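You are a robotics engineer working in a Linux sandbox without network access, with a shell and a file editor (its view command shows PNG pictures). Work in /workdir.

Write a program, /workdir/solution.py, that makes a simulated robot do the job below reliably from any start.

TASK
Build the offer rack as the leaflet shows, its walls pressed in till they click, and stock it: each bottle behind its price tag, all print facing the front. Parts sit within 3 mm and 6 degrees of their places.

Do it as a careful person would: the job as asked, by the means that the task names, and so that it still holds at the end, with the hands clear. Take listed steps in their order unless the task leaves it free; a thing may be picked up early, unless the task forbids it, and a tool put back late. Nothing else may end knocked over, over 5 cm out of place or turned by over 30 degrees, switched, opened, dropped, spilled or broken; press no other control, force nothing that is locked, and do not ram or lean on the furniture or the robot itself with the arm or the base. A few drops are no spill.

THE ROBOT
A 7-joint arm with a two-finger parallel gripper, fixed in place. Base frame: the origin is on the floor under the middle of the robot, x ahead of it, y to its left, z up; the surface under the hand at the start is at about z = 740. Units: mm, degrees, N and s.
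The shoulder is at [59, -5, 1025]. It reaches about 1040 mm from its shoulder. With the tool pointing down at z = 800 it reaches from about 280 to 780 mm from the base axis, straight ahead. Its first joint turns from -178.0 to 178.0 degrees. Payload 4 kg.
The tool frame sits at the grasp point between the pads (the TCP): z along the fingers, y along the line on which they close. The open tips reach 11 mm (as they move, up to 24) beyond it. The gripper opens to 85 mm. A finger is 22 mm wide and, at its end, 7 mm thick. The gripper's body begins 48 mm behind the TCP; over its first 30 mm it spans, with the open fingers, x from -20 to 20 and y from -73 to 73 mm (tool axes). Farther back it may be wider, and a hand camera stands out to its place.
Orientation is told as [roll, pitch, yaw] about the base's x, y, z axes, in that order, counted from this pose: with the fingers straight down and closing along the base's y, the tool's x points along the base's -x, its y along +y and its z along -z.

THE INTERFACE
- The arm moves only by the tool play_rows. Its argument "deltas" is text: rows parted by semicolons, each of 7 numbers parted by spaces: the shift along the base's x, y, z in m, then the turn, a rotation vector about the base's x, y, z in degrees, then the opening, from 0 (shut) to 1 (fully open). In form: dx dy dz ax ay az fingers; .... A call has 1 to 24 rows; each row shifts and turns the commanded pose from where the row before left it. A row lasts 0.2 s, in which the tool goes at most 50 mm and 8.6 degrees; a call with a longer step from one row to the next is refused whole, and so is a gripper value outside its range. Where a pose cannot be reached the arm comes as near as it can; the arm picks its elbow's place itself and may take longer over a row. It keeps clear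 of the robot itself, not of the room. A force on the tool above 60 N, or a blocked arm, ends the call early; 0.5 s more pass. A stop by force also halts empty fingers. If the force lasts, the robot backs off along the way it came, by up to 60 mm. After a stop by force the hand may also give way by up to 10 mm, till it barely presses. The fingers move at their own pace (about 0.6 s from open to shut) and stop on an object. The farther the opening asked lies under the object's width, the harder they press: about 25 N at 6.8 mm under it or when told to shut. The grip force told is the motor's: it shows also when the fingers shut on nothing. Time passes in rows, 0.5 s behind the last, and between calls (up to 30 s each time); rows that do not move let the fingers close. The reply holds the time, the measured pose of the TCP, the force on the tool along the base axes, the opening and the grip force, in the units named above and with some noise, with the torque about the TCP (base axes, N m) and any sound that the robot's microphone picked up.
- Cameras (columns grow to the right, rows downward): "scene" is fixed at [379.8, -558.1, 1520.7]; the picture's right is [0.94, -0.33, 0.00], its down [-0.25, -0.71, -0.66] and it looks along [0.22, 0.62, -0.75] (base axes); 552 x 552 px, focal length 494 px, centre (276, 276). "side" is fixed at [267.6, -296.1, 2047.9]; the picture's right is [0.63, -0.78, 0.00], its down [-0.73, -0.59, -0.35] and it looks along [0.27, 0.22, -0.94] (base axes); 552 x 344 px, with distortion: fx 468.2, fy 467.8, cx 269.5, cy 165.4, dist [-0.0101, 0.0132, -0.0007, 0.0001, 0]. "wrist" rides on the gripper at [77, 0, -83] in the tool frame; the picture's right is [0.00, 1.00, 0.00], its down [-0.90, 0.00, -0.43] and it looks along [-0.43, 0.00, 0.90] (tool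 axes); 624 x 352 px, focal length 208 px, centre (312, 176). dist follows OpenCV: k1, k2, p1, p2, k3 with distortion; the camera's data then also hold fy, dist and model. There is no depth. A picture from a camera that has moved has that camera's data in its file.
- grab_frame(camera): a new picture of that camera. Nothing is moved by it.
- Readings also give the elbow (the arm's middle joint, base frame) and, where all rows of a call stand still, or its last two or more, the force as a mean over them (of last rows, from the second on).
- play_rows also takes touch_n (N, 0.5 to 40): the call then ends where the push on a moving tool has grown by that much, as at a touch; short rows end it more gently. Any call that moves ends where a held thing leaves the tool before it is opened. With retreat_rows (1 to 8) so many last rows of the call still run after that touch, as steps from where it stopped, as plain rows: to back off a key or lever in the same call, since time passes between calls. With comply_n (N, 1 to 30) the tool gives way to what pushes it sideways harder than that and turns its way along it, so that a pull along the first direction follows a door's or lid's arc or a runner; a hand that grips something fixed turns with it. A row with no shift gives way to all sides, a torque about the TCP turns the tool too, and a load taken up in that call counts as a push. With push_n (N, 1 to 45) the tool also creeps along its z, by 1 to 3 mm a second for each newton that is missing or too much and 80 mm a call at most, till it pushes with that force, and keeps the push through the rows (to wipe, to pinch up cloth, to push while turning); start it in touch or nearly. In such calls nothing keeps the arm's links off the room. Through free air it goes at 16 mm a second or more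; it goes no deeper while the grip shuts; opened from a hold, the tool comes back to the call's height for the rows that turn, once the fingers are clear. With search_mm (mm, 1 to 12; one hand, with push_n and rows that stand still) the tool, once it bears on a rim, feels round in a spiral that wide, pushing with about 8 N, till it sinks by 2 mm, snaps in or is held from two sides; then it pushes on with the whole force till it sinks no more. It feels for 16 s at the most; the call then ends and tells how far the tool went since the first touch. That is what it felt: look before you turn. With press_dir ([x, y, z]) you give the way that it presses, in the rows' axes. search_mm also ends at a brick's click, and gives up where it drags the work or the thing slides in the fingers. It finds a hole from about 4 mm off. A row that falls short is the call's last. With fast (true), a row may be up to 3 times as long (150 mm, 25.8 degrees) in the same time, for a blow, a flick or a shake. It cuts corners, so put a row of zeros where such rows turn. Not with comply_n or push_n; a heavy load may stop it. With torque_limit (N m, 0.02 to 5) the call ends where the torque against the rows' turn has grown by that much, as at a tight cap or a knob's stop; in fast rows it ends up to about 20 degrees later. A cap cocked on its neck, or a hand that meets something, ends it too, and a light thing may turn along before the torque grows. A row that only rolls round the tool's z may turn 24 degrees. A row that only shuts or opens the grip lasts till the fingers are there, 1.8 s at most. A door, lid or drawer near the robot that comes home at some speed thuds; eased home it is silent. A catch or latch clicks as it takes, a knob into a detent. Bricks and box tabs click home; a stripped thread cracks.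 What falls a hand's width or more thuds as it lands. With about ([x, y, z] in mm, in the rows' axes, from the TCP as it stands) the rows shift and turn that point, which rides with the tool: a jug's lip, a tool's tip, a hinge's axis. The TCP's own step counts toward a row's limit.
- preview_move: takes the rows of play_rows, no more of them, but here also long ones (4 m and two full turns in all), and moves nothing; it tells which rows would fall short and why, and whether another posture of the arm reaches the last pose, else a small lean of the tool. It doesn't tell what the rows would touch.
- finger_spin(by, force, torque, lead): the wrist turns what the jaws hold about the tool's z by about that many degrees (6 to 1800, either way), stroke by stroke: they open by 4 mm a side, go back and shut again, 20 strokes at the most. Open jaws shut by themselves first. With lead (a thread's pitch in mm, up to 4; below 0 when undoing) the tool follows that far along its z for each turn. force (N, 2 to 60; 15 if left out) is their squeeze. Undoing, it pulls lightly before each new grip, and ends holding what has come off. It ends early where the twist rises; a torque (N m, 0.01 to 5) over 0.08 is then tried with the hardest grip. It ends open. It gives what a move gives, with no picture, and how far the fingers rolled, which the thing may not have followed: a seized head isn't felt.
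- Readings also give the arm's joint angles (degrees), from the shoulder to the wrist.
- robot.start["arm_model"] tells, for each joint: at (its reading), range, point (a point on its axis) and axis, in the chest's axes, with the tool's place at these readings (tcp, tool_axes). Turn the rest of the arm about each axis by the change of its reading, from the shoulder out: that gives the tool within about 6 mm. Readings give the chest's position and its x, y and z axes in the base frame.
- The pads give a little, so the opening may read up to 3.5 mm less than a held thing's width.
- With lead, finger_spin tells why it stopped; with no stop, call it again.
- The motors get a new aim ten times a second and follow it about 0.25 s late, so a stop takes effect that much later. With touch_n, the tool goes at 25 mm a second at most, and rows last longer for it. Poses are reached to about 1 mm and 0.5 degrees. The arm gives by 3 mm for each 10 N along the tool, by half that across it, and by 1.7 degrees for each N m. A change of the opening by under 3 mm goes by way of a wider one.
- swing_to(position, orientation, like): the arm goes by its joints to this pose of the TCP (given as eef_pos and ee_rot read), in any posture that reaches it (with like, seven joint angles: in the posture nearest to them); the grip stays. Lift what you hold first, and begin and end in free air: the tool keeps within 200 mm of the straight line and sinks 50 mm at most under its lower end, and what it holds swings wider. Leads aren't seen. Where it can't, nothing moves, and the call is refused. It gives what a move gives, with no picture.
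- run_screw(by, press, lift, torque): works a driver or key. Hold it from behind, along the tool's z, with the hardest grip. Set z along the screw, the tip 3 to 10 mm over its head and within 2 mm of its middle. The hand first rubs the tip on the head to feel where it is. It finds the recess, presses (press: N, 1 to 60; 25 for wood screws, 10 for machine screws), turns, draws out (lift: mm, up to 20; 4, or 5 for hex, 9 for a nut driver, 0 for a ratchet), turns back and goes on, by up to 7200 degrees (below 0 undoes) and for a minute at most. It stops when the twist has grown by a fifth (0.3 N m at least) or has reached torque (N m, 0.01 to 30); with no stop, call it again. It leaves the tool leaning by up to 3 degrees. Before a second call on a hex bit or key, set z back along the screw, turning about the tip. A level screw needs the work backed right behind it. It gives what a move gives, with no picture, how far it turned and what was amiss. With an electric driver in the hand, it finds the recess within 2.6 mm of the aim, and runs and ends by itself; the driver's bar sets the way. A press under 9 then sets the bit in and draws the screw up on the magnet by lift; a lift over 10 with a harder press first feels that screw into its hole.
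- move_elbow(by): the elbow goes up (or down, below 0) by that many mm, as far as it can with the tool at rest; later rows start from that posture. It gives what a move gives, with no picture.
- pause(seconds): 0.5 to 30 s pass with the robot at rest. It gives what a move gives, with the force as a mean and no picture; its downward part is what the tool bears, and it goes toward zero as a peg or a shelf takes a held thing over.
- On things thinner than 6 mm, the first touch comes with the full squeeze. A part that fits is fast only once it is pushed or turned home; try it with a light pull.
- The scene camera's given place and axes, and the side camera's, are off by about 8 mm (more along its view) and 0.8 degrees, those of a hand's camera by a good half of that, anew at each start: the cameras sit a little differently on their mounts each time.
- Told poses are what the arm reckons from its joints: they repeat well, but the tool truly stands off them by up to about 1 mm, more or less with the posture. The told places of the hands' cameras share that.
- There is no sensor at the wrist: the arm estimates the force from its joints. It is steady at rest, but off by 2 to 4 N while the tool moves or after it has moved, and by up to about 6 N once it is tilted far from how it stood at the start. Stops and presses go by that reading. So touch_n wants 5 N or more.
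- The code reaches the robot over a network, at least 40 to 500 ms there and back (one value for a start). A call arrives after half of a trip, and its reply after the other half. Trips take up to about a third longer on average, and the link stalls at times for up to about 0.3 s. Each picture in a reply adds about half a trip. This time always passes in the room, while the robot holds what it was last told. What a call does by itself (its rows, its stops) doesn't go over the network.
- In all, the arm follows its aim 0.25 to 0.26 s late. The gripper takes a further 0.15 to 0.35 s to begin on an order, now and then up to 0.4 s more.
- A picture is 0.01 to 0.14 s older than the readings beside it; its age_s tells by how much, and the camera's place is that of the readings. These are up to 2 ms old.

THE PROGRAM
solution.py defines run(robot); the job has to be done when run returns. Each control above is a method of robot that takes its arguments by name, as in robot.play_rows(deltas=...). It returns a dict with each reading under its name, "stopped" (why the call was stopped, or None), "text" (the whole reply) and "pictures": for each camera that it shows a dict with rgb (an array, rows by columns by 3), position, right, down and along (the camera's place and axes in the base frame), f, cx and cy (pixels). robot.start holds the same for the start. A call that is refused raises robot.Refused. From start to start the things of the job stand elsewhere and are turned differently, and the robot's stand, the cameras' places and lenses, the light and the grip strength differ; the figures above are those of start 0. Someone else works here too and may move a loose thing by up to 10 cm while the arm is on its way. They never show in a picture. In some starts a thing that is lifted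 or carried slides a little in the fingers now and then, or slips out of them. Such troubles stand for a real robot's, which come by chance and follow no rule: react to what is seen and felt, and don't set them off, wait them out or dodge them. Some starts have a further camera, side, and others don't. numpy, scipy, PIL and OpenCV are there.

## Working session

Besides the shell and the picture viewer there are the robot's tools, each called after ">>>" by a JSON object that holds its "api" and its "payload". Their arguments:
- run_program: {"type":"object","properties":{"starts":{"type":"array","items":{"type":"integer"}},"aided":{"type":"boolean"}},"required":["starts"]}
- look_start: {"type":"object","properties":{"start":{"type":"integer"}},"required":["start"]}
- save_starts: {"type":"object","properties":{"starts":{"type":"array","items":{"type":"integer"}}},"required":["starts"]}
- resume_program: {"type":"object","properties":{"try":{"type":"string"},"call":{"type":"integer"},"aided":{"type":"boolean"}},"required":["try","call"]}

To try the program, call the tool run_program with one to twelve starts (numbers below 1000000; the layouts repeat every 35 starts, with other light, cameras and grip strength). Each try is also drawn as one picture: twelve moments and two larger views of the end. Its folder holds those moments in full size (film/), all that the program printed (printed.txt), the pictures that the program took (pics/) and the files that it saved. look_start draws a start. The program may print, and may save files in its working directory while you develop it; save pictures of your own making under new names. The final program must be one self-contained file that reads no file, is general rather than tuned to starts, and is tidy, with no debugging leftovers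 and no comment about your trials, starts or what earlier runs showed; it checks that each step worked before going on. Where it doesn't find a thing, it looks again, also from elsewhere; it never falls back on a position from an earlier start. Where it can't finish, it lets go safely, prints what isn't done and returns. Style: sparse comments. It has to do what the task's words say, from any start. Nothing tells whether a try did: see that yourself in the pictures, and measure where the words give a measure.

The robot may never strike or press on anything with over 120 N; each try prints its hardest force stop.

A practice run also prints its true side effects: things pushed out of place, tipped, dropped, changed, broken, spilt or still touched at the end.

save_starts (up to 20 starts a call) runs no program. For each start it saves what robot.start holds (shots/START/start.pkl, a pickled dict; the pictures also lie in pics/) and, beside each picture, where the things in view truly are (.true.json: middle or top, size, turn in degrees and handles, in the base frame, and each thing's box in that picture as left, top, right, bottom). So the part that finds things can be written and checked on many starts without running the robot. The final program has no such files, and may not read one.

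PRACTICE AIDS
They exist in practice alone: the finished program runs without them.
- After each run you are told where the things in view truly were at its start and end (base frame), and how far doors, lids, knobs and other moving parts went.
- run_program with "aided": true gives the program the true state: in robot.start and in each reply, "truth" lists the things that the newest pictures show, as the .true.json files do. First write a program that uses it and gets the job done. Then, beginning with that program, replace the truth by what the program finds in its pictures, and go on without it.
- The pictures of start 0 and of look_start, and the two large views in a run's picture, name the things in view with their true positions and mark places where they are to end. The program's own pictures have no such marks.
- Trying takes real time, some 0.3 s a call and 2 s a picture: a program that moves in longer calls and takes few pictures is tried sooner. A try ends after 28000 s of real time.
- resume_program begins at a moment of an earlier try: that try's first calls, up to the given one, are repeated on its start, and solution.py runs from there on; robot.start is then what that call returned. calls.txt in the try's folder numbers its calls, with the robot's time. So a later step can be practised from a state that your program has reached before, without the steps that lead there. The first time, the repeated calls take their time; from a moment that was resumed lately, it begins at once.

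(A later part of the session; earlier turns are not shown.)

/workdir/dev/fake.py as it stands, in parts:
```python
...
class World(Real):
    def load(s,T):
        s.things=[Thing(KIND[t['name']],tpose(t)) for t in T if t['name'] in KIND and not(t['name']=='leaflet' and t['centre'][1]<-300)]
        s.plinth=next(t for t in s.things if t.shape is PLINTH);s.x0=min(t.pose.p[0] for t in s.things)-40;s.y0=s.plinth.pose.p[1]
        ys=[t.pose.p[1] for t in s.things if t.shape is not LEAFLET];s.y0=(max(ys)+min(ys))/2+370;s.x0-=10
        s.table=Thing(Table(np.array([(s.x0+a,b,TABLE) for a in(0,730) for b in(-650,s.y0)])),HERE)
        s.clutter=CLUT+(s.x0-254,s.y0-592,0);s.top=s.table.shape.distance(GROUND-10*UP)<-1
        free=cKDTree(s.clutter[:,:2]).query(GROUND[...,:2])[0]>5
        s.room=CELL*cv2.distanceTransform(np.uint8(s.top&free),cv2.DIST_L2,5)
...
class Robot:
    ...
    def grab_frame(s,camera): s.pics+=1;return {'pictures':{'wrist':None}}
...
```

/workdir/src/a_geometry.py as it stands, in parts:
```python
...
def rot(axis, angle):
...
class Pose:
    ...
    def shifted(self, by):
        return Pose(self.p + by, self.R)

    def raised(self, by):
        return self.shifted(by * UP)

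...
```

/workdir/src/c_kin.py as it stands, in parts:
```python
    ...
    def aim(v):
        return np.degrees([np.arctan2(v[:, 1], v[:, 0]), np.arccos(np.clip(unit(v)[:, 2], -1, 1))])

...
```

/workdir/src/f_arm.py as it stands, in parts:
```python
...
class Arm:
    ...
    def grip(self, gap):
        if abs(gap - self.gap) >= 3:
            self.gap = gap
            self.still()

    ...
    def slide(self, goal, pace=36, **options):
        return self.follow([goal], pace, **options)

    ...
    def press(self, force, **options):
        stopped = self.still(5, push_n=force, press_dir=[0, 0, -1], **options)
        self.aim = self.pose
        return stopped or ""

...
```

```bash
cd /workdir && cat src/f_arm.py; cat > /tmp/z.py <<'EOF'
import pickle, glob, collections, os
C=collections.Counter(); ex=None
for d in sorted(glob.glob('runs/02[0-9]_*')):
    f=d+'/rec2.pkl'
    if not os.path.exists(f): continue
    try: R=pickle.load(open(f,'rb'))
    except Exception as e: print(d,e); continue
    T=[r['truth'] for n,r in R if isinstance(r,dict) and r.get('truth')]
    if not T: continue
    last=T[-1]
    zs=[(t['name'][:6],t['centre'][2],t['tilt'], t['size'][2]) for t in last if t['name'] in('grey divider','blue front fence','red header board')]
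    for z in zs: C[z]+=1
    ex=last
print(C)
print([t for t in ex if 'div' in t['name']][:1])
EOF
python3 /tmp/z.py
```

```text
# ---------------------------------------------------------------- arm control


class Mishap(Exception):
    """A step did not go as planned; it may be tried again."""


class Arm:
    def __init__(self, robot):
        self.robot, self.reply = robot, robot.start
        self.aim, self.gap = self.pose, 85.0
        self.part = self.hold = self.width = self.origin = None
        self.clicked = False

    @property
    def pose(self):
        turn = Rotation.from_euler("xyz", self.reply["ee_rot"], degrees=True).as_matrix()
        return Pose(np.array(self.reply["eef_pos"], float), turn @ TOOL_DOWN)

    @property
    def joints(self):
        return np.array(self.reply["joint angles"], float)

    @property
    def opening(self):
        return float(self.reply["finger_gap"])

    def empty(self, width):
        return self.opening <= max(1.2, width - 6)

    def holding(self, width):
        return not self.empty(width) and self.opening < width + 3

    def note(self, reply):
        self.reply, part = reply, self.part
        self.clicked |= any(word in str(reply.get("heard", "")) for word in ("snap", "click"))
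        if reply["stopped"]:
            self.aim = self.pose
        if part:
            part.pose = self.pose @ self.hold.inverse()
            if self.empty(self.width):
                self.part = None
                just_lifted = part.pose.near(self.origin, HOVER + 10, 10)
                part.pose = self.origin if just_lifted else flat(*part.pose.p[:2], part.pose.yaw)
                raise Mishap(f"the {part.shape.name} slipped out of the fingers")

    def rows(self, steps, **options):
        text = ";".join(" ".join(f"{v:.6f}" for v in (*step[:3] / 1000, *step[3:], self.gap / 85)) for step in steps)
        self.note(self.robot.play_rows(deltas=text, **options))
        return self.reply["stopped"]

    def still(self, rows=1, **options):
        return self.rows([np.zeros(6)] * rows, **options)

    def grip(self, gap):
        if abs(gap - self.gap) >= 3:
            self.gap = gap
            self.still()

    def follow(self, way, pace=36, **options):
        """Straight from pose to pose; returns why the arm stopped early, if it did."""
        steps = []
        for a, b in pairwise([self.aim, *way]):
            step = a.step_to(b)
            rows = int(max(np.linalg.norm(step[:3]) / pace, np.linalg.norm(step[3:]) / min(pace, 8))) + 1
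            steps += [step / rows] * rows
        for k in range(0, len(steps), 24):
            self.aim = reduce(Pose.stepped, steps[k:k + 24], self.aim)
            if self.rows(steps[k:k + 24], **options) or not self.near(self.aim, 12, 6):
                self.aim = self.pose
                return self.reply["stopped"] or "fell short"
        return None

    def slide(self, goal, pace=36, **options):
        return self.follow([goal], pace, **options)

    def near(self, goal, distance=2.0, angle=1.2):
        return self.pose.near(goal, distance, angle)

    def go(self, goal, pace=36):
        """Straight to the goal through free air."""
        for _ in range(3):
            stopped = self.slide(goal, pace)
            if self.near(goal):
                return
            self.aim = self.pose
            if stopped and np.linalg.norm(self.reply["force"]) > 15:
                break
        if not self.near(goal, 6, 4):
            raise Mishap("the arm fell short of its pose")

    def approach(self, goal, stages, force, away=UP):
        """Feel the way to the goal, making up for the arm's own error at each stage; returns how far off it ends."""
        error = np.zeros(3)
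        for distance in stages:
            if distance < (self.pose.p - goal.p) @ away - 2:
                if self.slide(goal.shifted(distance * away - error), 4, touch_n=force):
                    break
                error = self.pose.p - self.aim.p
                error = np.clip(error - away * (error @ away), -1.5, 1.5)
        return (self.pose.p - goal.p) @ away

    def press(self, force, **options):
        stopped = self.still(5, push_n=force, press_dir=[0, 0, -1], **options)
        self.aim = self.pose
        return stopped or ""

    def resists_pull(self):
        return bool(self.slide(self.aim.raised(6), 2, touch_n=8))

    def withdraw(self, by, away=UP):
        self.slide(self.aim.shifted(by * away), 14)
        self.aim = self.aim if self.near(self.aim) else self.pose

    def jump(self, goal, like):
        orientation = roll_pitch_yaw(goal.R @ TOOL_DOWN)
        reply = self.robot.swing_to(position=goal.p.tolist(), orientation=orientation, like=like.tolist())
        self.aim = goal
        self.note(reply)

    def swing(self, qa, qb, goal=None, depth=0):
        """By the joints from qa to qb, in shorter hops where the robot refuses a long one."""
        goal = goal or forward(qb)[0]
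        try:
            self.jump(goal, qb)
        except self.robot.Refused:
            if depth == 3:
                self.go(goal)
            else:
                self.swing(qa, (qa + qb) / 2, None, depth + 1)
                self.swing((qa + qb) / 2, qb, goal, depth + 1)

    def rise(self, route, goal, q_goal):
        """Go up till the swing is clear from the posture that the arm has truly taken; returns the rest of the way."""
        for _ in range(5):
            way = route.find(self.aim, self.joints, goal, q_goal)
            if way is None:
                break
            out, path, into = way
            for pose in out[1:]:
                self.go(pose)
            if not out[1:] or abs(self.joints - path[0]).max() < 8:
                return path, into
            if route.swing_clear(self.joints, path[1]):
                return [self.joints, *path[1:]], into
        raise Mishap("no clear way was found")

    def travel(self, goal, world, then=None):
        """To any pose by a clear way, in a posture that also suits the pose `then`."""
        cost, qs = posture(goal, then or goal)
        if not np.isfinite(cost):
            cost, qs = posture(goal)
        if not np.isfinite(cost):
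            raise Mishap("a pose is out of reach")
        route = Route(world, min(85.0, self.opening), self.part, self.hold)
        step = self.aim.step_to(goal)
        if (abs(qs[0] - self.joints).max() < 32 and np.linalg.norm(step[:2]) < 170
                and route.line_clear(self.aim, goal)):
            return self.go(goal)
        if way := self.part and route.carry(self.aim, self.joints, goal, qs[0]):
            if not self.follow(way) and self.near(goal, 10, 6):
                return self.go(goal)
            self.aim = self.pose
        path, into = self.rise(route, goal, qs[0])
        for k in range(1, len(path)):
            self.swing(path[k - 1], path[k], into[0] if k == len(path) - 1 else None)
        for pose in into:
            if not self.near(pose):
                self.go(pose)
Counter({('grey d', 780.0, 0, 56.0): 147, ('red he', 846.0, 0, 188.0): 52, ('blue f', 774.0, 0, 44.0): 51, ('grey d', 768.0, 0, 56.0): 5, ('grey d', 4.0, 95, 56.0): 2, ('grey d', 805.0, 112, 56.0): 1, ('blue f', 762.0, 0, 44.0): 1, ('grey d', 786.0, 7, 56.0): 1, ('grey d', 773.0, 5, 56.0): 1, ('grey d', 783.0, 5, 56.0): 1, ('grey d', 778.0, 5, 56.0): 1, ('blue f', 775.0, 5, 44.0): 1, ('red he', 842.0, 5, 188.0): 1})
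[{'name': 'grey divider', 'centre': [399.0, 185.0, 780.0], 'size': [12.0, 105.0, 56.0], 'yaw': 150.0, 'tilt': 0, 'foot_top_z': [752.0, 808.0]}]
```

```bash
cd /workdir && grep -n "STEPS" -A8 src/b_shapes.py | head -40; ls runs/031_start400/pics | head -100 | tr '\n' ' '; sed -n 40,100p runs/031_start400/calls.txt | tr '\n' ';'; echo; grep -h "snap\|click" runs/026_*/log.txt runs/029_*/log.txt | sed -e 's/.*\] //' | sort | uniq -c | sort -rn | head -30
```

```text
231:STEPS = (
232-    (HEADER, flat(0, 63.5, 0, SEAT)),
233-    (FENCE, flat(0, -48, 0, SEAT)),
234-    (DIVIDER, flat(0, 7.5, 90, SEAT)),
235-    (DIVIDER, flat(-59, 7.5, 90, SEAT)),
236-    (DIVIDER, flat(59, 7.5, 90, SEAT)),
237-    (IRON_TAG, flat(-29.5, -69.2, 0, SEAT)),
238-    (LUTEIN_TAG, flat(29.5, -69.2, 0, SEAT)),
239-    (IRON, flat(-29.5, 34.5, 0, PLINTH_TOP)),
000_scene.json 000_scene.png 000_side.json 000_side.png 000_wrist.json 000_wrist.png 002_wrist.json 002_wrist.png 005_wrist.json 005_wrist.png 007_wrist.json 007_wrist.png 010_wrist.json 010_wrist.png 012_wrist.json 012_wrist.png 014_wrist.json 014_wrist.png 017_wrist.json 017_wrist.png 020_wrist.json 020_wrist.png 023_wrist.json 023_wrist.png 025_wrist.json 025_wrist.png 028_wrist.json 028_wrist.png 030_wrist.json 030_wrist.png 034_wrist.json 034_wrist.png 050_wrist.json 050_wrist.png 063_wrist.json 063_wrist.png 068_wrist.json 068_wrist.png 074_wrist.json 074_wrist.png 085_wrist.json 085_wrist.png 098_wrist.json 098_wrist.png 102_wrist.json 102_wrist.png 108_wrist.json 108_wrist.png 122_wrist.json 122_wrist.png 139_wrist.json 139_wrist.png 142_wrist.json 142_wrist.png 148_wrist.json 148_wrist.png 160_wrist.json 160_wrist.png 175_wrist.json 175_wrist.png 179_wrist.json 179_wrist.png 187_wrist.json 187_wrist.png 200_wrist.json 200_wrist.png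 212_wrist.json 212_wrist.png 217_wrist.json 217_wrist.png 220_wrist.json 220_wrist.png 230_wrist.json 230_wrist.png 243_wrist.json 243_wrist.png 245_wrist.json 245_wrist.png 249_wrist.json 249_wrist.png 253_wrist.json 253_wrist.png 259_wrist.json 259_wrist.png 273_wrist.json 273_wrist.png 285_wrist.json 285_wrist.png 287_wrist.json 287_wrist.png 292_wrist.json 292_wrist.png 294_wrist.json 294_wrist.png 299_wrist.json 299_wrist.png 310_wrist.json 310_wrist.png 319_wrist.json 319_wrist.png 40 129.6 s play_rows;41 131.2 s play_rows;42 132.6 s play_rows;43 134.2 s play_rows;44 135.4 s play_rows;45 136.8 s play_rows;46 139.5 s play_rows;47 145.6 s swing_to;48 146.6 s play_rows;49 148.4 s play_rows;50 148.5 s grab_frame;51 149.7 s play_rows;52 157.2 s swing_to;53 158.2 s play_rows;54 158.3 s grab_frame;55 160.9 s play_rows;56 162.0 s play_rows;57 167.4 s swing_to;58 168.6 s play_rows;59 168.8 s grab_frame;60 169.8 s play_rows;61 171.8 s play_rows;62 173.2 s play_rows;63 174.3 s play_rows;64 175.5 s play_rows;65 177.0 s play_rows;66 183.1 s play_rows;67 183.9 s play_rows;68 184.8 s play_rows;69 184.9 s grab_frame;70 185.9 s play_rows;71 187.5 s play_rows;72 188.9 s play_rows;73 190.8 s play_rows;74 192.3 s play_rows;75 193.7 s play_rows;76 204.8 s play_rows;77 207.6 s swing_to;78 210.1 s play_rows;79 211.7 s play_rows;80 211.8 s grab_frame;81 220.0 s swing_to;82 221.2 s play_rows;83 221.3 s grab_frame;84 227.3 s play_rows;85 228.7 s play_rows;86 233.3 s swing_to;87 234.7 s play_rows;88 234.8 s grab_frame;89 235.8 s play_rows;90 237.8 s play_rows;91 239.4 s play_rows;92 240.6 s play_rows;93 241.8 s play_rows;94 243.3 s play_rows;95 251.3 s play_rows;96 256.8 s play_rows;97 262.9 s play_rows;98 264.5 s play_rows;99 265.3 s play_rows;100 265.4 s grab_frame;
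     52 snap stopped in row 5: touch; the commanded pose now lies on the row's line, as far along as the tool got
     32 snap stopped in row 5: it sank and bears again, or is held from two sides
      4 snap stopped in row 6: touch; the commanded pose now lies on the row's line, as far along as the tool got
      3 snap 
      1 snap, snap stopped in row 5: it sank and bears again, or is held from two sides
```

```bash
cd /workdir && cp solution.py /workdir/dev/clean_031.py && cat > solution.py <<'EOF'
def run(robot):
    s = robot.start
    print({k: v for k, v in s.items() if k in ("text",)})
    for cam in ("scene", "wrist"):
        r = robot.grab_frame(camera=cam)
        print([t for t in r.get("truth", []) if "div" in t["name"] or "plinth" in t["name"] or "fence" in t["name"]])
EOF
```

```text
(no output)
```

>>> {"api": "resume_program", "payload": {"try": "031_start400", "call": 107, "aided": true}}

```text
start 400: the program ran to its end; ended at 276 s after 2 calls; force stops 0; side effects: rack divider is still touched; picture: runs/032_start400/film.png
truly, at the start (base frame, mm): rack plinth middle [586.0, 305.0, 751.0], turned 10.0 degrees; brown price tag middle [484.0, -20.0, 758.0], turned -115.0 degrees; small iron bottle middle [574.0, 122.0, 782.0], turned -51.0 degrees; small iron bottle middle [725.0, -10.0, 782.0], turned 4.0 degrees; purple price tag middle [510.0, 109.0, 758.0], turned -70.0 degrees; small lutein bottle middle [579.0, 38.0, 782.0], turned 41.0 degrees; small lutein bottle middle [668.0, 144.0, 782.0], turned -2.0 degrees; grey divider middle [591.0, 450.0, 768.0], turned -106.0 degrees; grey divider middle [578.0, 499.0, 768.0], turned -93.0 degrees; grey divider middle [558.0, 600.0, 768.0], turned -116.0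 degrees; blue front fence middle [751.0, 184.0, 762.0], turned 117.0 degrees; red header board middle [824.0, 429.0, 834.0], turned -100.0 degrees
truly, at the end (base frame, mm): rack plinth middle [586.0, 305.0, 751.0], turned 10.0 degrees; brown price tag middle [484.0, -20.0, 758.0], turned -115.0 degrees; small iron bottle middle [574.0, 122.0, 782.0], turned -51.0 degrees; small iron bottle middle [725.0, -10.0, 782.0], turned 4.0 degrees; purple price tag middle [510.0, 109.0, 758.0], turned -70.0 degrees; small lutein bottle middle [579.0, 38.0, 782.0], turned 41.0 degrees; small lutein bottle middle [668.0, 144.0, 782.0], turned -2.0 degrees; grey divider middle [591.0, 450.0, 768.0], turned -106.0 degrees; grey divider middle [585.0, 312.0, 780.0], turned 10.0 degrees; grey divider middle [558.0, 600.0, 768.0], turned -116.0 degrees; blue front fence middle [594.0, 257.0, 774.0], turned 10.0 degrees; red header board middle [576.0, 367.0, 846.0], turned 10.0 degrees; leaflet middle [999.0, 345.0, 873.0], turned -86.0 degrees
{'text': "t: 276.1\neef_pos: [590.6, 280.4, 800.9]\nee_rot: [0.2, 25.3, -80.0]\nforce: [-4.1, -1.2, 19.1]\nmean force: [-3.86, -1.19, 17.55]\nwrist_torque: [-0.08, 0.28, 0.17]\nfinger_gap: 4.0\ngrasp_force: 38.8\njoint angles: [-4.0, 58.9, -38.5, 77.0, 9.8, 47.3, 76.3]\nelbow: [417.1, -32.0, 1246.0]\njoints allow a turn about the tool's z of: [300.0, -130.0]\nchest position: [-0.3, -0.3, 1024.7]\nchest axes: [[1.0, 0.0, 0.0004], [0.0, 1.0, 0.0003], [-0.0004, -0.0003, 1.0]]\nheard: snap"}
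[{'name': 'rack plinth', 'centre': [586.0, 305.0, 751.0], 'size': [152.0, 172.0, 22.0], 'yaw': 10.0, 'tilt': 0, 'foot_top_z': [740.0, 762.0]}, {'name': 'grey divider', 'centre': [591.0, 450.0, 768.0], 'size': [12.0, 105.0, 56.0], 'yaw': -106.0, 'tilt': 0, 'foot_top_z': [740.0, 796.0]}, {'name': 'grey divider', 'centre': [585.0, 312.0, 780.0], 'size': [12.0, 105.0, 56.0], 'yaw': 10.0, 'tilt': 0, 'foot_top_z': [752.0, 808.0]}, {'name': 'grey divider', 'centre': [558.0, 600.0, 768.0], 'size': [12.0, 105.0, 56.0], 'yaw': -116.0, 'tilt': 0, 'foot_top_z': [740.0, 796.0]}, {'name': 'blue front fence', 'centre': [594.0, 257.0, 774.0], 'size': [128.0, 12.0, 44.0], 'yaw': 10.0, 'tilt': 0, 'foot_top_z': [752.0, 796.0]}]
[{'name': 'rack plinth', 'centre': [586.0, 305.0, 751.0], 'size': [152.0, 172.0, 22.0], 'yaw': 10.0, 'tilt': 0, 'foot_top_z': [740.0, 762.0]}, {'name': 'grey divider', 'centre': [591.0, 450.0, 768.0], 'size': [12.0, 105.0, 56.0], 'yaw': -106.0, 'tilt': 0, 'foot_top_z': [740.0, 796.0]}, {'name': 'grey divider', 'centre': [585.0, 312.0, 780.0], 'size': [12.0, 105.0, 56.0], 'yaw': 10.0, 'tilt': 0, 'foot_top_z': [752.0, 808.0]}, {'name': 'grey divider', 'centre': [558.0, 600.0, 768.0], 'size': [12.0, 105.0, 56.0], 'yaw': -116.0, 'tilt': 0, 'foot_top_z': [740.0, 796.0]}, {'name': 'blue front fence', 'centre': [594.0, 257.0, 774.0], 'size': [128.0, 12.0, 44.0], 'yaw': 10.0, 'tilt': 0, 'foot_top_z': [752.0, 796.0]}]
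```

```bash
cd /workdir && cp dev/clean_031.py solution.py && sed -n 330,664p runs/031_start400/calls.txt | sed -e 's/play_rows/r/; s/grab_frame/PIC/; s/swing_to/SW/; s/ s / /' | tr '\n' ';'; echo; python3 - <<'EOF'
import glob, json, cv2, numpy as np
fs=sorted(glob.glob('/workdir/runs/031_start400/pics/*_wrist.png'))[1:]
calls=[l.split() for l in open('/workdir/runs/031_start400/calls.txt')]
pc=[int(c[0]) for c in calls if c[-1]=='grab_frame']
print(len(fs),len(pc))
pairs=list(zip(pc,fs))
json.dump(pairs,open('/tmp/pairs400.json','w'))
def sheet(sel,name,cols=5,s=0.62):
    ims=[]
    for c,f in sel:
        im=cv2.resize(cv2.imread(f),None,fx=s,fy=s,interpolation=cv2.INTER_AREA)
        cv2.putText(im,str(c),(4,18),0,0.6,(0,255,255),2);ims.append(im)
    while len(ims)%cols: ims.append(np.zeros_like(ims[0]))
    cv2.imwrite(name,np.vstack([np.hstack(ims[i:i+cols]) for i in range(0,len(ims),cols)]))
sel=[p for p in pairs if p[0]>=270]
print(len(sel))
sheet(sel[:35],'/tmp/s400a.png'); sheet(sel[35:70],'/tmp/s400b.png'); 
if sel[70:]: sheet(sel[70:],'/tmp/s400c.png')
EOF
```

```text
330 749.1 r;331 750.3 r;332 752.1 r;333 753.5 r;334 759.1 r;335 760.4 r;336 772.5 SW;337 774.2 r;338 774.3 PIC;339 776.7 SW;340 776.9 PIC;341 780.9 SW;342 781.0 PIC;343 789.7 SW;344 789.8 PIC;345 792.0 SW;346 792.1 PIC;347 795.0 SW;348 795.1 PIC;349 807.5 SW;350 807.6 PIC;351 810.6 SW;352 811.7 r;353 811.8 PIC;354 813.2 r;355 816.8 SW;356 817.9 r;357 818.0 PIC;358 820.4 r;359 821.5 r;360 826.4 SW;361 827.7 r;362 827.8 PIC;363 828.9 r;364 831.0 r;365 832.4 r;366 833.6 r;367 835.4 r;368 836.8 r;369 843.6 r;370 847.0 r;371 847.9 r;372 849.7 r;373 851.8 r;374 853.1 r;375 854.5 r;376 856.6 r;377 862.3 SW;378 863.3 r;379 864.7 r;380 864.8 PIC;381 866.5 SW;382 866.7 PIC;383 869.5 r;384 879.2 SW;385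 879.4 PIC;386 880.4 r;387 882.5 r;388 883.9 r;389 885.1 r;390 887.1 r;391 888.5 r;392 894.9 r;393 895.9 r;394 900.3 SW;395 902.0 r;396 902.1 PIC;397 904.4 SW;398 904.5 PIC;399 908.5 SW;400 908.6 PIC;401 917.2 SW;402 917.3 PIC;403 919.5 SW;404 919.6 PIC;405 922.5 SW;406 922.6 PIC;407 934.0 SW;408 934.1 PIC;409 939.2 SW;410 939.4 PIC;411 945.7 SW;412 945.8 PIC;413 953.1 r;414 954.5 r;415 957.0 r;416 958.9 r;417 960.8 r;418 962.2 r;419 964.2 r;420 971.3 SW;421 973.1 r;422 973.2 PIC;423 974.4 r;424 987.3 SW;425 988.6 r;426 988.7 PIC;427 990.0 r;428 995.5 SW;429 995.6 PIC;430 998.1 r;431 999.2 r;432 1005.2 SW;433 1006.6 r;434 1006.8 PIC;435 1008.0 r;436 1010.0 r;437 1011.4 r;438 1012.7 r;439 1014.4 r;440 1015.8 r;441 1024.0 r;442 1029.6 r;443 1035.0 r;444 1040.4 r;445 1041.3 r;446 1043.1 r;447 1045.2 r;448 1046.5 r;449 1047.9 r;450 1050.0 r;451 1057.1 SW;452 1058.4 r;453 1059.6 r;454 1059.7 PIC;455 1062.0 SW;456 1062.1 PIC;457 1064.7 r;458 1074.0 SW;459 1074.0 PIC;460 1075.1 r;461 1077.2 r;462 1078.8 r;463 1080.0 r;464 1081.7 r;465 1083.2 r;466 1087.0 r;467 1088.0 r;468 1090.8 SW;469 1092.5 r;470 1092.6 PIC;471 1095.0 SW;472 1095.1 PIC;473 1099.1 SW;474 1099.2 PIC;475 1107.8 SW;476 1107.9 PIC;477 1110.0 SW;478 1110.2 PIC;479 1113.0 SW;480 1113.1 PIC;481 1126.7 SW;482 1128.0 r;483 1128.0 PIC;484 1133.6 SW;485 1133.7 PIC;486 1136.2 SW;487 1136.3 PIC;488 1144.4 r;489 1146.2 r;490 1148.5 r;491 1150.3 r;492 1153.4 r;493 1154.8 r;494 1158.2 r;495 1163.7 SW;496 1165.0 r;497 1166.6 r;498 1166.7 PIC;499 1168.2 r;500 1170.5 SW;501 1170.6 PIC;502 1173.8 SW;503 1174.0 PIC;504 1178.8 r;505 1182.0 SW;506 1183.1 r;507 1185.5 r;508 1187.3 r;509 1189.2 r;510 1190.6 r;511 1192.8 r;512 1204.0 SW;513 1205.6 r;514 1205.7 PIC;515 1214.2 SW;516 1214.4 PIC;517 1217.5 SW;518 1218.8 r;519 1218.9 PIC;520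 1221.4 r;521 1222.8 r;522 1226.8 SW;523 1228.0 r;524 1228.2 PIC;525 1229.5 r;526 1231.5 r;527 1233.0 r;528 1234.2 r;529 1235.9 r;530 1237.6 r;531 1244.9 r;532 1250.4 r;533 1254.8 r;534 1255.7 r;535 1257.5 r;536 1259.8 r;537 1260.8 r;538 1262.2 r;539 1265.2 r;540 1270.0 SW;541 1271.6 r;542 1272.8 r;543 1272.9 PIC;544 1279.0 SW;545 1279.1 PIC;546 1281.4 r;547 1283.2 r;548 1283.4 PIC;549 1284.4 r;550 1286.4 r;551 1287.8 r;552 1289.0 r;553 1291.0 r;554 1292.4 r;555 1294.1 r;556 1294.2 PIC;557 1295.3 r;558 1299.7 r;559 1301.3 r;560 1302.8 r;561 1304.0 r;562 1305.5 r;563 1308.7 SW;564 1310.1 r;565 1310.2 PIC;566 1313.2 SW;567 1313.3 PIC;568 1318.8 SW;569 1318.9 PIC;570 1321.1 SW;571 1321.2 PIC;572 1324.0 r;573 1326.1 r;574 1326.2 PIC;575 1327.3 r;576 1329.3 r;577 1330.7 r;578 1332.0 r;579 1333.5 r;580 1335.0 r;581 1341.2 r;582 1343.0 r;583 1343.8 r;584 1343.9 PIC;585 1345.0 r;586 1349.4 r;587 1351.0 r;588 1352.5 r;589 1354.0 r;590 1355.4 r;591 1356.7 r;592 1357.9 r;593 1358.0 PIC;594 1360.1 r;595 1360.3 PIC;596 1368.7 SW;597 1368.8 PIC;598 1374.0 SW;599 1374.1 PIC;600 1376.0 r;601 1377.4 r;602 1377.5 PIC;603 1378.5 r;604 1380.6 r;605 1382.0 r;606 1383.2 r;607 1385.2 r;608 1386.6 r;609 1388.4 r;610 1388.5 PIC;611 1389.7 r;612 1394.1 r;613 1395.8 r;614 1397.2 r;615 1398.4 r;616 1399.9 r;617 1401.6 r;618 1403.0 r;619 1403.2 PIC;620 1408.6 SW;621 1408.7 PIC;622 1410.6 r;623 1416.4 SW;624 1416.5 PIC;625 1417.7 r;626 1419.8 r;627 1421.2 r;628 1422.5 r;629 1424.2 r;630 1425.7 r;631 1426.7 r;632 1428.1 r;633 1429.3 r;634 1430.8 r;635 1432.6 r;636 1433.8 r;637 1433.9 PIC;638 1439.2 SW;639 1439.3 PIC;640 1442.9 SW;641 1443.0 PIC;642 1448.3 SW;643 1448.4 PIC;644 1454.0 SW;645 1454.2 PIC;646 1459.2 SW;647 1459.3 PIC;648 1465.3 SW;649 1465.4 PIC;650 1473.0 SW;651 1473.1 PIC;652 1480.8 SW;653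 1480.8 PIC;654 1488.3 SW;655 1488.5 PIC;656 1491.1 r;657 1491.3 PIC;658 1498.1 SW;659 1498.3 PIC;660 1508.7 SW;661 1508.8 PIC;662 1519.1 SW;663 1519.3 PIC;664 1525.5 SW;
135 135
90
```

View /tmp/s400a.png

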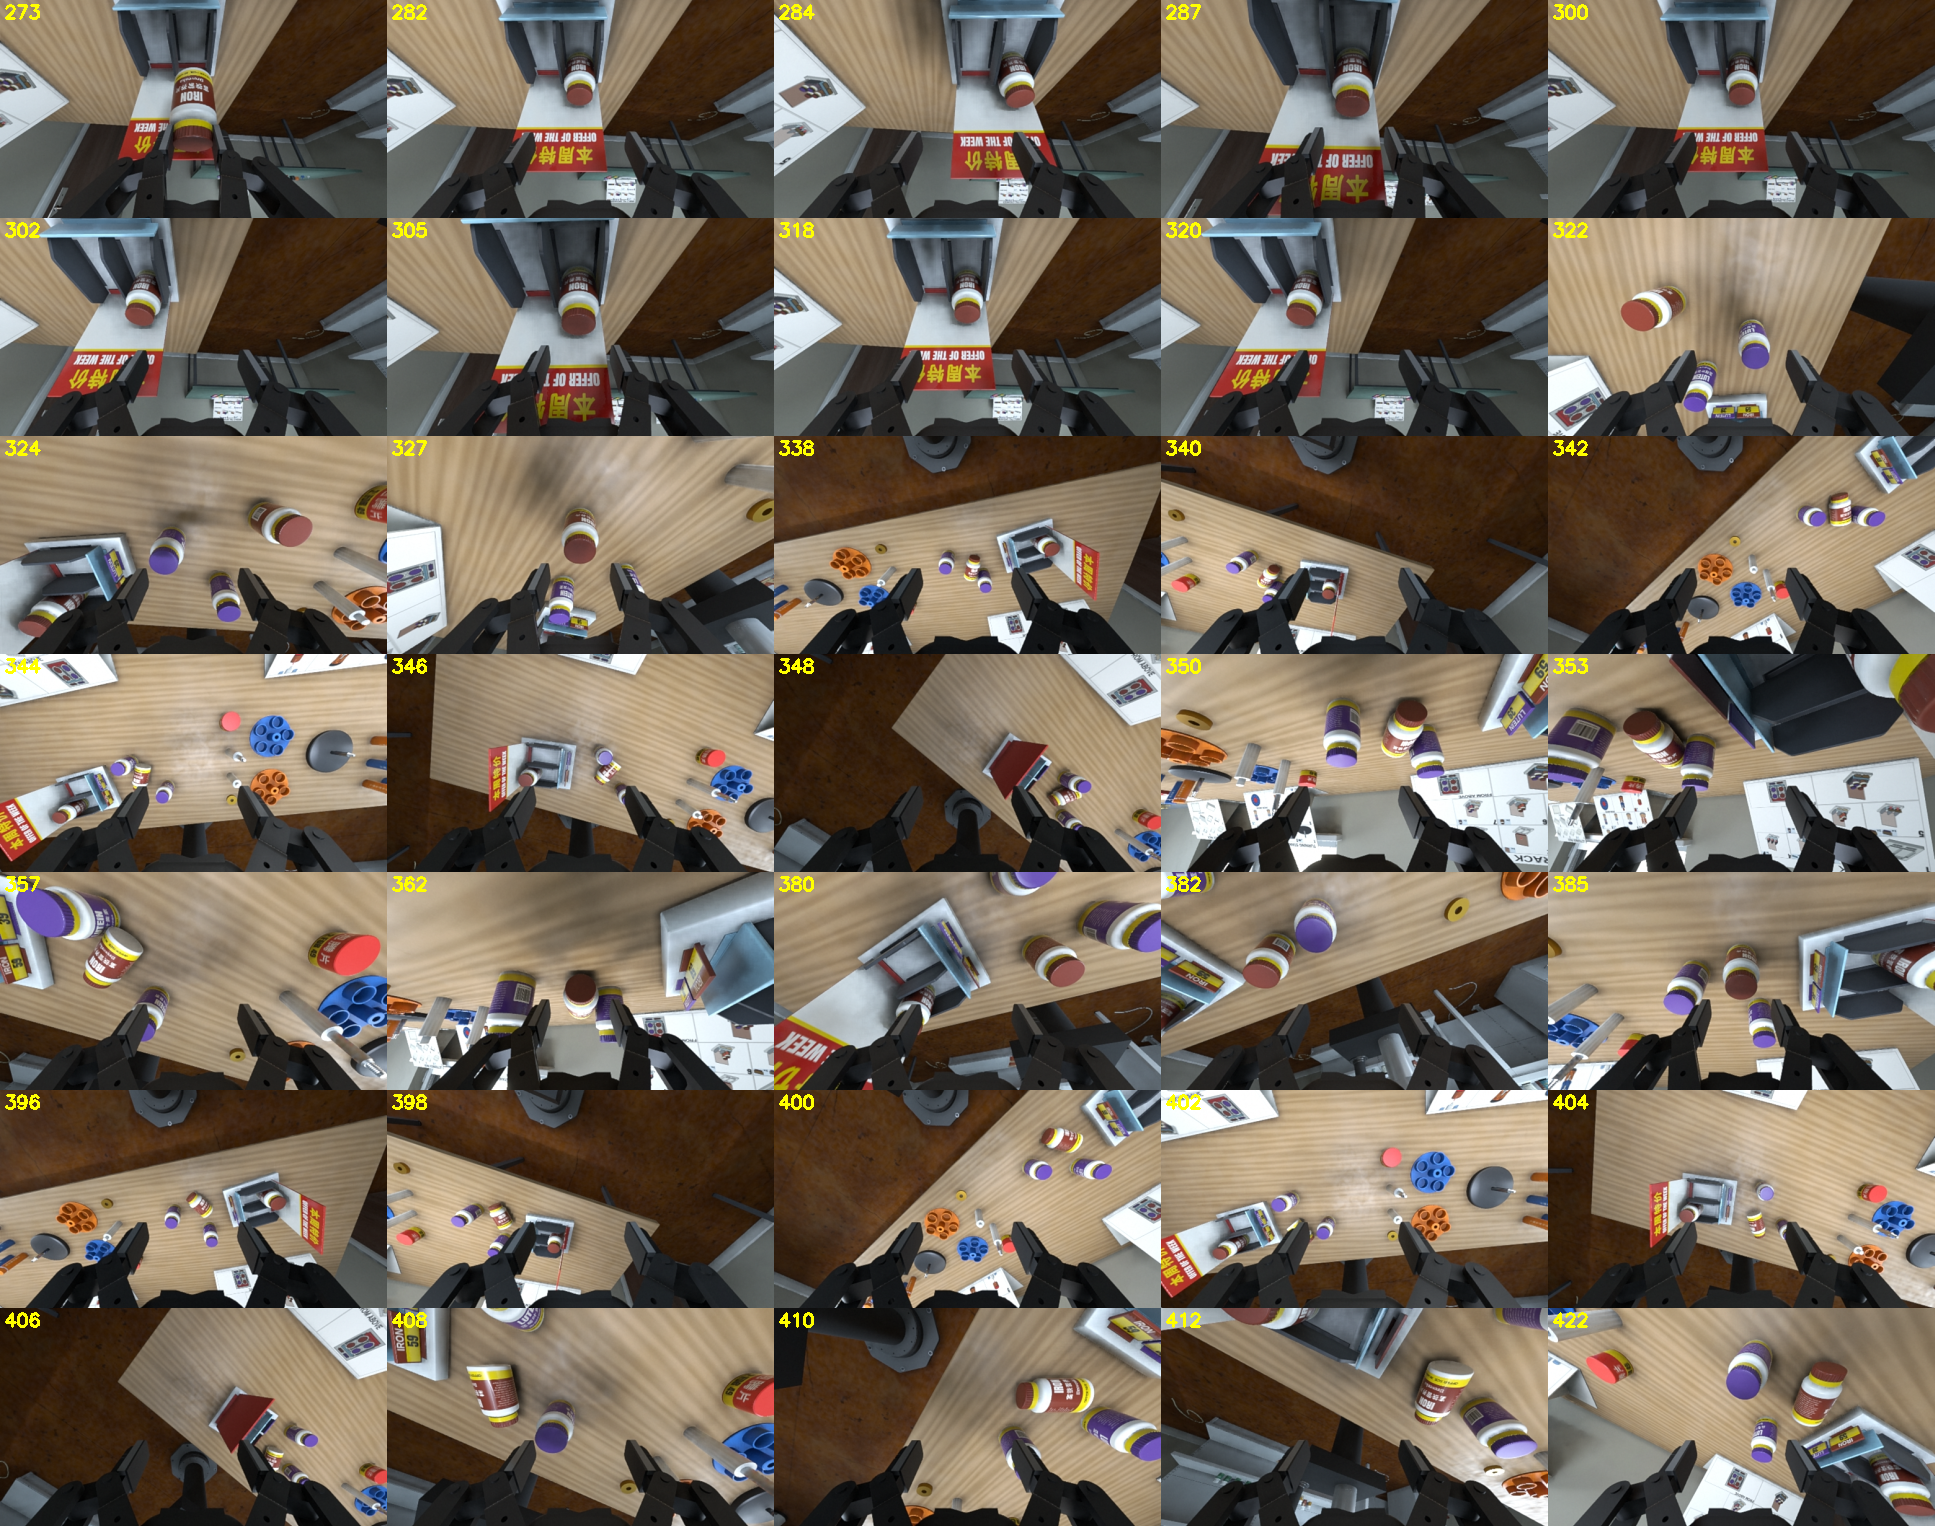

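```bash
cd /workdir && cat > dev/probe.py <<'EOF'
def run(robot):
    s = robot.start
    print(s.get("text"))
    for cam in ("scene", "wrist"):
        r = robot.grab_frame(camera=cam)
        print([(t["name"], t["centre"], t["yaw"], t["tilt"], t["foot_top_z"]) for t in r.get("truth", []) if "div" in t["name"] or "plinth" in t["name"] or "fence" in t["name"]])
EOF
cp dev/probe.py solution.py
```

```text
(no output)
```

>>> {"api": "resume_program", "payload": {"try": "031_start400", "call": 320, "aided": true}}

```text
start 400: the program ran to its end; ended at 737 s after 2 calls; force stops 0; side effects: none; picture: runs/033_start400/film.png
truly, at the start (base frame, mm): rack plinth middle [586.0, 305.0, 751.0], turned 10.0 degrees; brown price tag middle [484.0, -20.0, 758.0], turned -115.0 degrees; small iron bottle middle [574.0, 122.0, 782.0], turned -51.0 degrees; small iron bottle middle [725.0, -10.0, 782.0], turned 4.0 degrees; purple price tag middle [510.0, 109.0, 758.0], turned -70.0 degrees; small lutein bottle middle [579.0, 38.0, 782.0], turned 41.0 degrees; small lutein bottle middle [668.0, 144.0, 782.0], turned -2.0 degrees; grey divider middle [591.0, 450.0, 768.0], turned -106.0 degrees; grey divider middle [578.0, 499.0, 768.0], turned -93.0 degrees; grey divider middle [558.0, 600.0, 768.0], turned -116.0 degrees; blue front fence middle [751.0, 184.0, 762.0], turned 117.0 degrees; red header board middle [824.0, 429.0, 834.0], turned -100.0 degrees
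truly, at the end (base frame, mm): rack plinth middle [581.0, 303.0, 751.0], turned 12.0 degrees; brown price tag middle [569.0, 217.0, 763.0], turned 12.0 degrees; small iron bottle middle [546.0, 328.0, 805.0], turned 4.0 degrees; small iron bottle middle [725.0, -10.0, 782.0], turned 4.0 degrees; purple price tag middle [624.0, 241.0, 770.0], turned 12.0 degrees; small lutein bottle middle [579.0, 38.0, 782.0], turned 41.0 degrees; small lutein bottle middle [668.0, 144.0, 782.0], turned -2.0 degrees; grey divider middle [521.0, 298.0, 780.0], turned 12.0 degrees; grey divider middle [579.0, 310.0, 780.0], turned 12.0 degrees; grey divider middle [637.0, 323.0, 781.0], turned 12.0 degrees; blue front fence middle [591.0, 256.0, 774.0], turned 12.0 degrees; red header board middle [567.0, 365.0, 846.0], turned 12.0 degrees
taken
[('rack plinth', [581.0, 303.0, 751.0], 12.0, 0, [740.0, 762.0]), ('grey divider', [521.0, 298.0, 780.0], 12.0, 0, [752.0, 808.0]), ('grey divider', [579.0, 310.0, 780.0], 12.0, 0, [752.0, 808.0]), ('grey divider', [637.0, 323.0, 781.0], 12.0, 0, [753.0, 809.0]), ('blue front fence', [591.0, 256.0, 774.0], 12.0, 0, [752.0, 796.0])]
[('rack plinth', [581.0, 303.0, 751.0], 12.0, 0, [740.0, 762.0]), ('grey divider', [521.0, 298.0, 780.0], 12.0, 0, [752.0, 808.0]), ('grey divider', [579.0, 310.0, 780.0], 12.0, 0, [752.0, 808.0]), ('grey divider', [637.0, 323.0, 781.0], 12.0, 0, [753.0, 809.0]), ('blue front fence', [591.0, 256.0, 774.0], 12.0, 0, [752.0, 796.0])]
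```

```bash
cd /workdir && cp dev/clean_031.py solution.py
```

```text
(no output)
```

```bash
cd /workdir && cp dev/clean_031.py solution.py && cat >> solution.py <<'EOF'


def run(robot):
    arm = Arm(robot); arm.gap = 0.0
    def tell(what, pic=True):
        r = arm.reply
        out = [what, r["eef_pos"], r["force"], r["finger_gap"], r.get("heard"), (r["stopped"] or "")[:50]]
        if pic:
            T = robot.grab_frame(camera="wrist").get("truth", [])
            out += [(t["name"][:9], t["centre"], t["yaw"], t["tilt"]) for t in T if ("div" in t["name"] and t["centre"][1] < 400) or "plinth" in t["name"]]
        print(*out)
    arm.aim = arm.pose
    arm.press(2); tell("eased")
    home = arm.pose
    side = rot(2, 10) @ np.array([1.0, 0, 0])
    for k in range(8):
        arm.slide(arm.aim.raised(1.5), 2); tell(f"up {k}")
    arm.slide(home.raised(4), 2); tell("back to 4")
    for k in range(4):
        arm.slide(arm.aim.raised(-1), 2); tell(f"down {k}")
    arm.press(14); tell("pressed")
    arm.press(2); tell("eased")
    for k in range(5):
        arm.slide(arm.aim.shifted(1.5 * side), 2); tell(f"side {k}")
    arm.grip(30); tell("open")
EOF
```

```text
(no output)
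```

>>> {"api": "resume_program", "payload": {"try": "031_start400", "call": 107, "aided": true}}

```text
start 400: the program ran to its end; ended at 302 s after 44 calls; force stops 0; side effects: none; picture: runs/034_start400/film.png
truly, at the start (base frame, mm): rack plinth middle [586.0, 305.0, 751.0], turned 10.0 degrees; brown price tag middle [484.0, -20.0, 758.0], turned -115.0 degrees; small iron bottle middle [574.0, 122.0, 782.0], turned -51.0 degrees; small iron bottle middle [725.0, -10.0, 782.0], turned 4.0 degrees; purple price tag middle [510.0, 109.0, 758.0], turned -70.0 degrees; small lutein bottle middle [579.0, 38.0, 782.0], turned 41.0 degrees; small lutein bottle middle [668.0, 144.0, 782.0], turned -2.0 degrees; grey divider middle [591.0, 450.0, 768.0], turned -106.0 degrees; grey divider middle [578.0, 499.0, 768.0], turned -93.0 degrees; grey divider middle [558.0, 600.0, 768.0], turned -116.0 degrees; blue front fence middle [751.0, 184.0, 762.0], turned 117.0 degrees; red header board middle [824.0, 429.0, 834.0], turned -100.0 degrees
truly, at the end (base frame, mm): rack plinth middle [588.0, 306.0, 751.0], turned 10.0 degrees; brown price tag middle [484.0, -20.0, 758.0], turned -115.0 degrees; small iron bottle middle [574.0, 122.0, 782.0], turned -51.0 degrees; small iron bottle middle [725.0, -10.0, 782.0], turned 4.0 degrees; purple price tag middle [510.0, 109.0, 758.0], turned -70.0 degrees; small lutein bottle middle [579.0, 38.0, 782.0], turned 41.0 degrees; small lutein bottle middle [668.0, 144.0, 782.0], turned -2.0 degrees; grey divider middle [591.0, 450.0, 768.0], turned -106.0 degrees; grey divider middle [587.0, 313.0, 780.0], turned 10.0 degrees; grey divider middle [558.0, 600.0, 768.0], turned -116.0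 degrees; blue front fence middle [597.0, 258.0, 774.0], turned 10.0 degrees; red header board middle [577.0, 368.0, 846.0], turned 10.0 degrees; leaflet middle [999.0, 345.0, 873.0], turned -86.0 degrees
0, 1)
up 4 [589.9, 281.4, 810.2] [0.5, 0.8, 0.6] 4.0 None  ('rack plin', [586.0, 305.0, 751.0], 9.0, 0) ('grey divi', [585.0, 313.0, 789.0], 10.0, 1)
up 5 [589.9, 281.4, 811.2] [0.6, 0.6, 0.0] 4.0 None  ('rack plin', [586.0, 305.0, 751.0], 9.0, 0) ('grey divi', [585.0, 313.0, 790.0], 10.0, 1)
up 6 [589.8, 281.4, 813.5] [0.4, 0.8, -0.4] 4.0 None  ('rack plin', [586.0, 305.0, 751.0], 9.0, 0) ('grey divi', [584.0, 313.0, 792.0], 10.0, 1)
up 7 [589.7, 281.3, 814.1] [0.5, 0.9, 0.0] 4.0 None  ('rack plin', [586.0, 305.0, 751.0], 9.0, 0) ('grey divi', [584.0, 313.0, 793.0], 10.0, 1)
back to 4 [590.0, 281.4, 806.6] [1.3, 1.6, 2.3] 4.0 None  ('rack plin', [586.0, 305.0, 751.0], 9.0, 0) ('grey divi', [585.0, 313.0, 785.0], 10.0, 1)
down 0 [590.0, 281.4, 805.5] [1.4, 1.9, 2.3] 4.0 None  ('rack plin', [586.0, 305.0, 751.0], 9.0, 0) ('grey divi', [585.0, 313.0, 784.0], 10.0, 1)
down 1 [589.8, 281.3, 804.1] [1.2, 1.8, 2.3] 4.0 None  ('rack plin', [586.0, 305.0, 751.0], 9.0, 0) ('grey divi', [585.0, 313.0, 783.0], 10.0, 1)
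down 2 [590.1, 281.4, 803.2] [0.9, 1.8, 2.2] 4.0 None  ('rack plin', [586.0, 305.0, 751.0], 9.0, 0) ('grey divi', [585.0, 313.0, 782.0], 10.0, 1)
down 3 [590.3, 281.5, 802.4] [0.5, 1.3, 3.3] 4.0 None  ('rack plin', [586.0, 305.0, 751.0], 9.0, 0) ('grey divi', [585.0, 313.0, 781.0], 10.0, 1)
pressed [590.1, 280.5, 800.8] [-1.7, -1.3, 13.2] 4.0 snap  ('rack plin', [586.0, 305.0, 751.0], 9.0, 0) ('grey divi', [585.0, 312.0, 780.0], 10.0, 0)
eased [590.1, 280.6, 800.9] [2.4, 0.4, 1.3] 4.0 None  ('rack plin', [586.0, 305.0, 751.0], 9.0, 0) ('grey divi', [585.0, 312.0, 780.0], 10.0, 0)
side 0 [590.1, 280.6, 800.9] [0.1, -1.5, 0.0] 4.0 None  ('rack plin', [586.0, 305.0, 751.0], 9.0, 0) ('grey divi', [585.0, 312.0, 780.0], 10.0, 0)
side 1 [590.2, 280.7, 800.9] [-3.1, -3.0, 0.9] 4.0 None  ('rack plin', [586.0, 305.0, 751.0], 9.0, 0) ('grey divi', [585.0, 312.0, 780.0], 10.0, 0)
side 2 [590.7, 280.8, 801.0] [-6.2, -4.8, 5.4] 4.0 None  ('rack plin', [586.0, 305.0, 751.0], 10.0, 0) ('grey divi', [585.0, 312.0, 780.0], 10.0, 0)
side 3 [591.8, 281.2, 801.1] [-6.1, -4.3, 1.3] 4.0 None  ('rack plin', [587.0, 305.0, 751.0], 10.0, 0) ('grey divi', [586.0, 313.0, 780.0], 10.0, 0)
side 4 [592.6, 281.8, 801.1] [-7.9, -4.3, 1.7] 4.0 None  ('rack plin', [588.0, 306.0, 751.0], 10.0, 0) ('grey divi', [587.0, 313.0, 780.0], 10.0, 0)
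open [592.5, 281.8, 801.2] [-1.1, 0.3, 0.6] 30.0 None  ('rack plin', [588.0, 306.0, 751.0], 10.0, 0) ('grey divi', [587.0, 313.0, 780.0], 10.0, 0)
```

```bash
cd /workdir && cp dev/clean_031.py solution.py
```

```text
(no output)
```

```bash
cd /workdir && head -12 runs/034_start400/printed.txt
```

```text
eased [590.6, 280.5, 801.0] [1.6, 1.8, 1.6] 4.0 None  ('rack plin', [586.0, 305.0, 751.0], 10.0, 0) ('grey divi', [585.0, 312.0, 780.0], 10.0, 0)
up 0 [590.1, 280.5, 801.3] [2.6, 2.0, -3.0] 4.0 None  ('rack plin', [586.0, 304.0, 751.0], 9.0, 0) ('grey divi', [585.0, 312.0, 780.0], 10.0, 0)
up 1 [589.9, 281.2, 802.2] [0.2, -1.1, 0.2] 4.0 pop  ('rack plin', [586.0, 305.0, 751.0], 9.0, 0) ('grey divi', [585.0, 313.0, 785.0], 10.0, 1)
up 2 [590.0, 281.7, 807.2] [0.6, 0.6, 0.7] 4.0 None  ('rack plin', [586.0, 305.0, 751.0], 9.0, 0) ('grey divi', [585.0, 313.0, 786.0], 10.0, 1)
up 3 [589.7, 281.4, 807.8] [0.8, 0.8, 0.5] 4.0 None  ('rack plin', [586.0, 305.0, 751.0], 9.0, 0) ('grey divi', [585.0, 313.0, 787.0], 10.0, 1)
up 4 [589.9, 281.4, 810.2] [0.5, 0.8, 0.6] 4.0 None  ('rack plin', [586.0, 305.0, 751.0], 9.0, 0) ('grey divi', [585.0, 313.0, 789.0], 10.0, 1)
up 5 [589.9, 281.4, 811.2] [0.6, 0.6, 0.0] 4.0 None  ('rack plin', [586.0, 305.0, 751.0], 9.0, 0) ('grey divi', [585.0, 313.0, 790.0], 10.0, 1)
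up 6 [589.8, 281.4, 813.5] [0.4, 0.8, -0.4] 4.0 None  ('rack plin', [586.0, 305.0, 751.0], 9.0, 0) ('grey divi', [584.0, 313.0, 792.0], 10.0, 1)
up 7 [589.7, 281.3, 814.1] [0.5, 0.9, 0.0] 4.0 None  ('rack plin', [586.0, 305.0, 751.0], 9.0, 0) ('grey divi', [584.0, 313.0, 793.0], 10.0, 1)
back to 4 [590.0, 281.4, 806.6] [1.3, 1.6, 2.3] 4.0 None  ('rack plin', [586.0, 305.0, 751.0], 9.0, 0) ('grey divi', [585.0, 313.0, 785.0], 10.0, 1)
down 0 [590.0, 281.4, 805.5] [1.4, 1.9, 2.3] 4.0 None  ('rack plin', [586.0, 305.0, 751.0], 9.0, 0) ('grey divi', [585.0, 313.0, 784.0], 10.0, 1)
down 1 [589.8, 281.3, 804.1] [1.2, 1.8, 2.3] 4.0 None  ('rack plin', [586.0, 305.0, 751.0], 9.0, 0) ('grey divi', [585.0, 313.0, 783.0], 10.0, 1)
```

```bash
cd /workdir && grep -c " pop" runs/*/log.txt | grep -v ":0"; grep -h -B2 -A2 " pop" runs/0[12]*/log.txt | cut -c1-260 | head -120; python3 - <<'EOF'
import pickle,glob,collections
C=collections.Counter()
for f in glob.glob('/workdir/runs/02*/rec2.pkl'):
    for n,r in pickle.load(open(f,'rb')):
        if isinstance(r,dict) and r.get('heard'): C[str(r['heard']),n]+=1
print(C)
EOF
```

```text
runs/015_start107/log.txt:1
runs/026_start249/log.txt:1
runs/026_start277/log.txt:1
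56 t150.1 approach<insert<put<perform {'touch_n': 7} [475.8, 344.5, 952.0] [-0.2, 0.2, 78.0] F[1.8, 3.4, 5.1] g2.6/37.5 q[40, 35, 1, 74, 0, 70, -141] snap 
57 t151.3 approach<insert<put<perform {'touch_n': 7} [475.8, 344.5, 952.0] [-0.1, 0.2, 78.0] F[1.5, 2.0, -0.5] g2.6/38.1 q[40, 36, 1, 74, -1, 70, -141]  stopped in row 3: touch; the commanded pose now lies on the row's line, as far along as the tool got
58 t152.8 put<perform<advance  [475.2, 342.5, 977.6] [0.4, 0.1, 77.5] F[1.2, -0.2, 0.5] g2.6/37.8 q[40, 34, 2, 72, -1, 74, -141] pop 
# MISHAP in advance the header board did not go into its place
59 t154.2 go<travel<travel<stand  [475.1, 342.2, 1053.3] [0.1, -0.1, 77.6] F[2.6, 0.7, -1.5] g2.6/37.6 q[40, 32, 2, 61, -1, 87, -141]  
--
198 t455.5 follow<approach<dab<insert {'touch_n': 7} [562.2, 373.2, 818.6] [-0.1, -7.7, -160.1] F[5.8, 1.6, 3.4] g4.1/24.7 q[43, 62, 21, 49, -20, 80, -6]  
199 t456.5 follow<approach<insert<put {'touch_n': 7} [562.1, 374.0, 815.2] [-0.1, -7.9, -160.1] F[3.8, 2.5, 2.7] g4.1/25.3 q[43, 62, 21, 48, -21, 80, -6]  
200 t458.2 follow<approach<insert<put {'touch_n': 7} [560.8, 375.2, 809.6] [-0.1, -8.0, -160.0] F[0.7, 1.0, 1.1] g4.1/25.1 q[43, 62, 21, 49, -20, 79, -6] pop stopped in row 5: touch; the commanded pose now lies on the row's line, as far along as the tool got
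201 t460.7 press<insert<put {'push_n': 14, 'search_mm': 4} [562.8, 376.4, 802.2] [0.1, -10.4, -159.8] F[0.0, -1.1, 0.3] g4.1/24.2 q[42, 66, 20, 43, -20, 84, -7] snap, snap stopped in row 5: it sank and bears again, or is held from two sides
202 t462.2 grip<let_go<put  [562.8, 376.4, 802.2] [0.1, -10.4, -159.8] F[-1.5, -1.1, -0.2] g14.0/0.0 q[42, 66, 20, 43, -20, 84, -7]  
--
# examined 2 lutein price tag at [516, 116, 843] e[-0.7, 0.8, 0.0] yaw 0.3 tilt 0/0
489 t1173.1 grip<take<perform  [555.8, 203.5, 940.1] [12.5, -13.1, 148.6] F[-1.3, -3.5, -2.3] g22.6/1.7 q[21, 50, 0, 51, -3, 97, -50]  
490 t1174.7 follow<go<rise<travel  [556.1, 206.2, 1015.7] [12.2, -13.1, 148.7] F[-0.2, -0.8, -3.2] g22.2/0.0 q[21, 49, 0, 40, -3, 109, -51] pop 
491 t1177.4 swing<travel<travel<take  [526.8, 109.9, 982.5] [0.2, -8.1, 150.2] F[0.7, 0.9, -1.9] g22.2/0.0 q[9, 31, -1, 78, -5, 78, -38]  
492 t1178.8 follow<go<travel<travel  [526.7, 110.2, 907.4] [0.2, -8.1, 150.2] F[-0.2, -0.2, -0.5] g22.2/0.1 q[10, 35, -1, 85, -5, 67, -38]  
Counter({('snap', 'play_rows'): 241, ('thud', 'play_rows'): 10, ('pop', 'play_rows'): 2, ('thud, thud', 'play_rows'): 1, ('snap, snap', 'play_rows'): 1})
```

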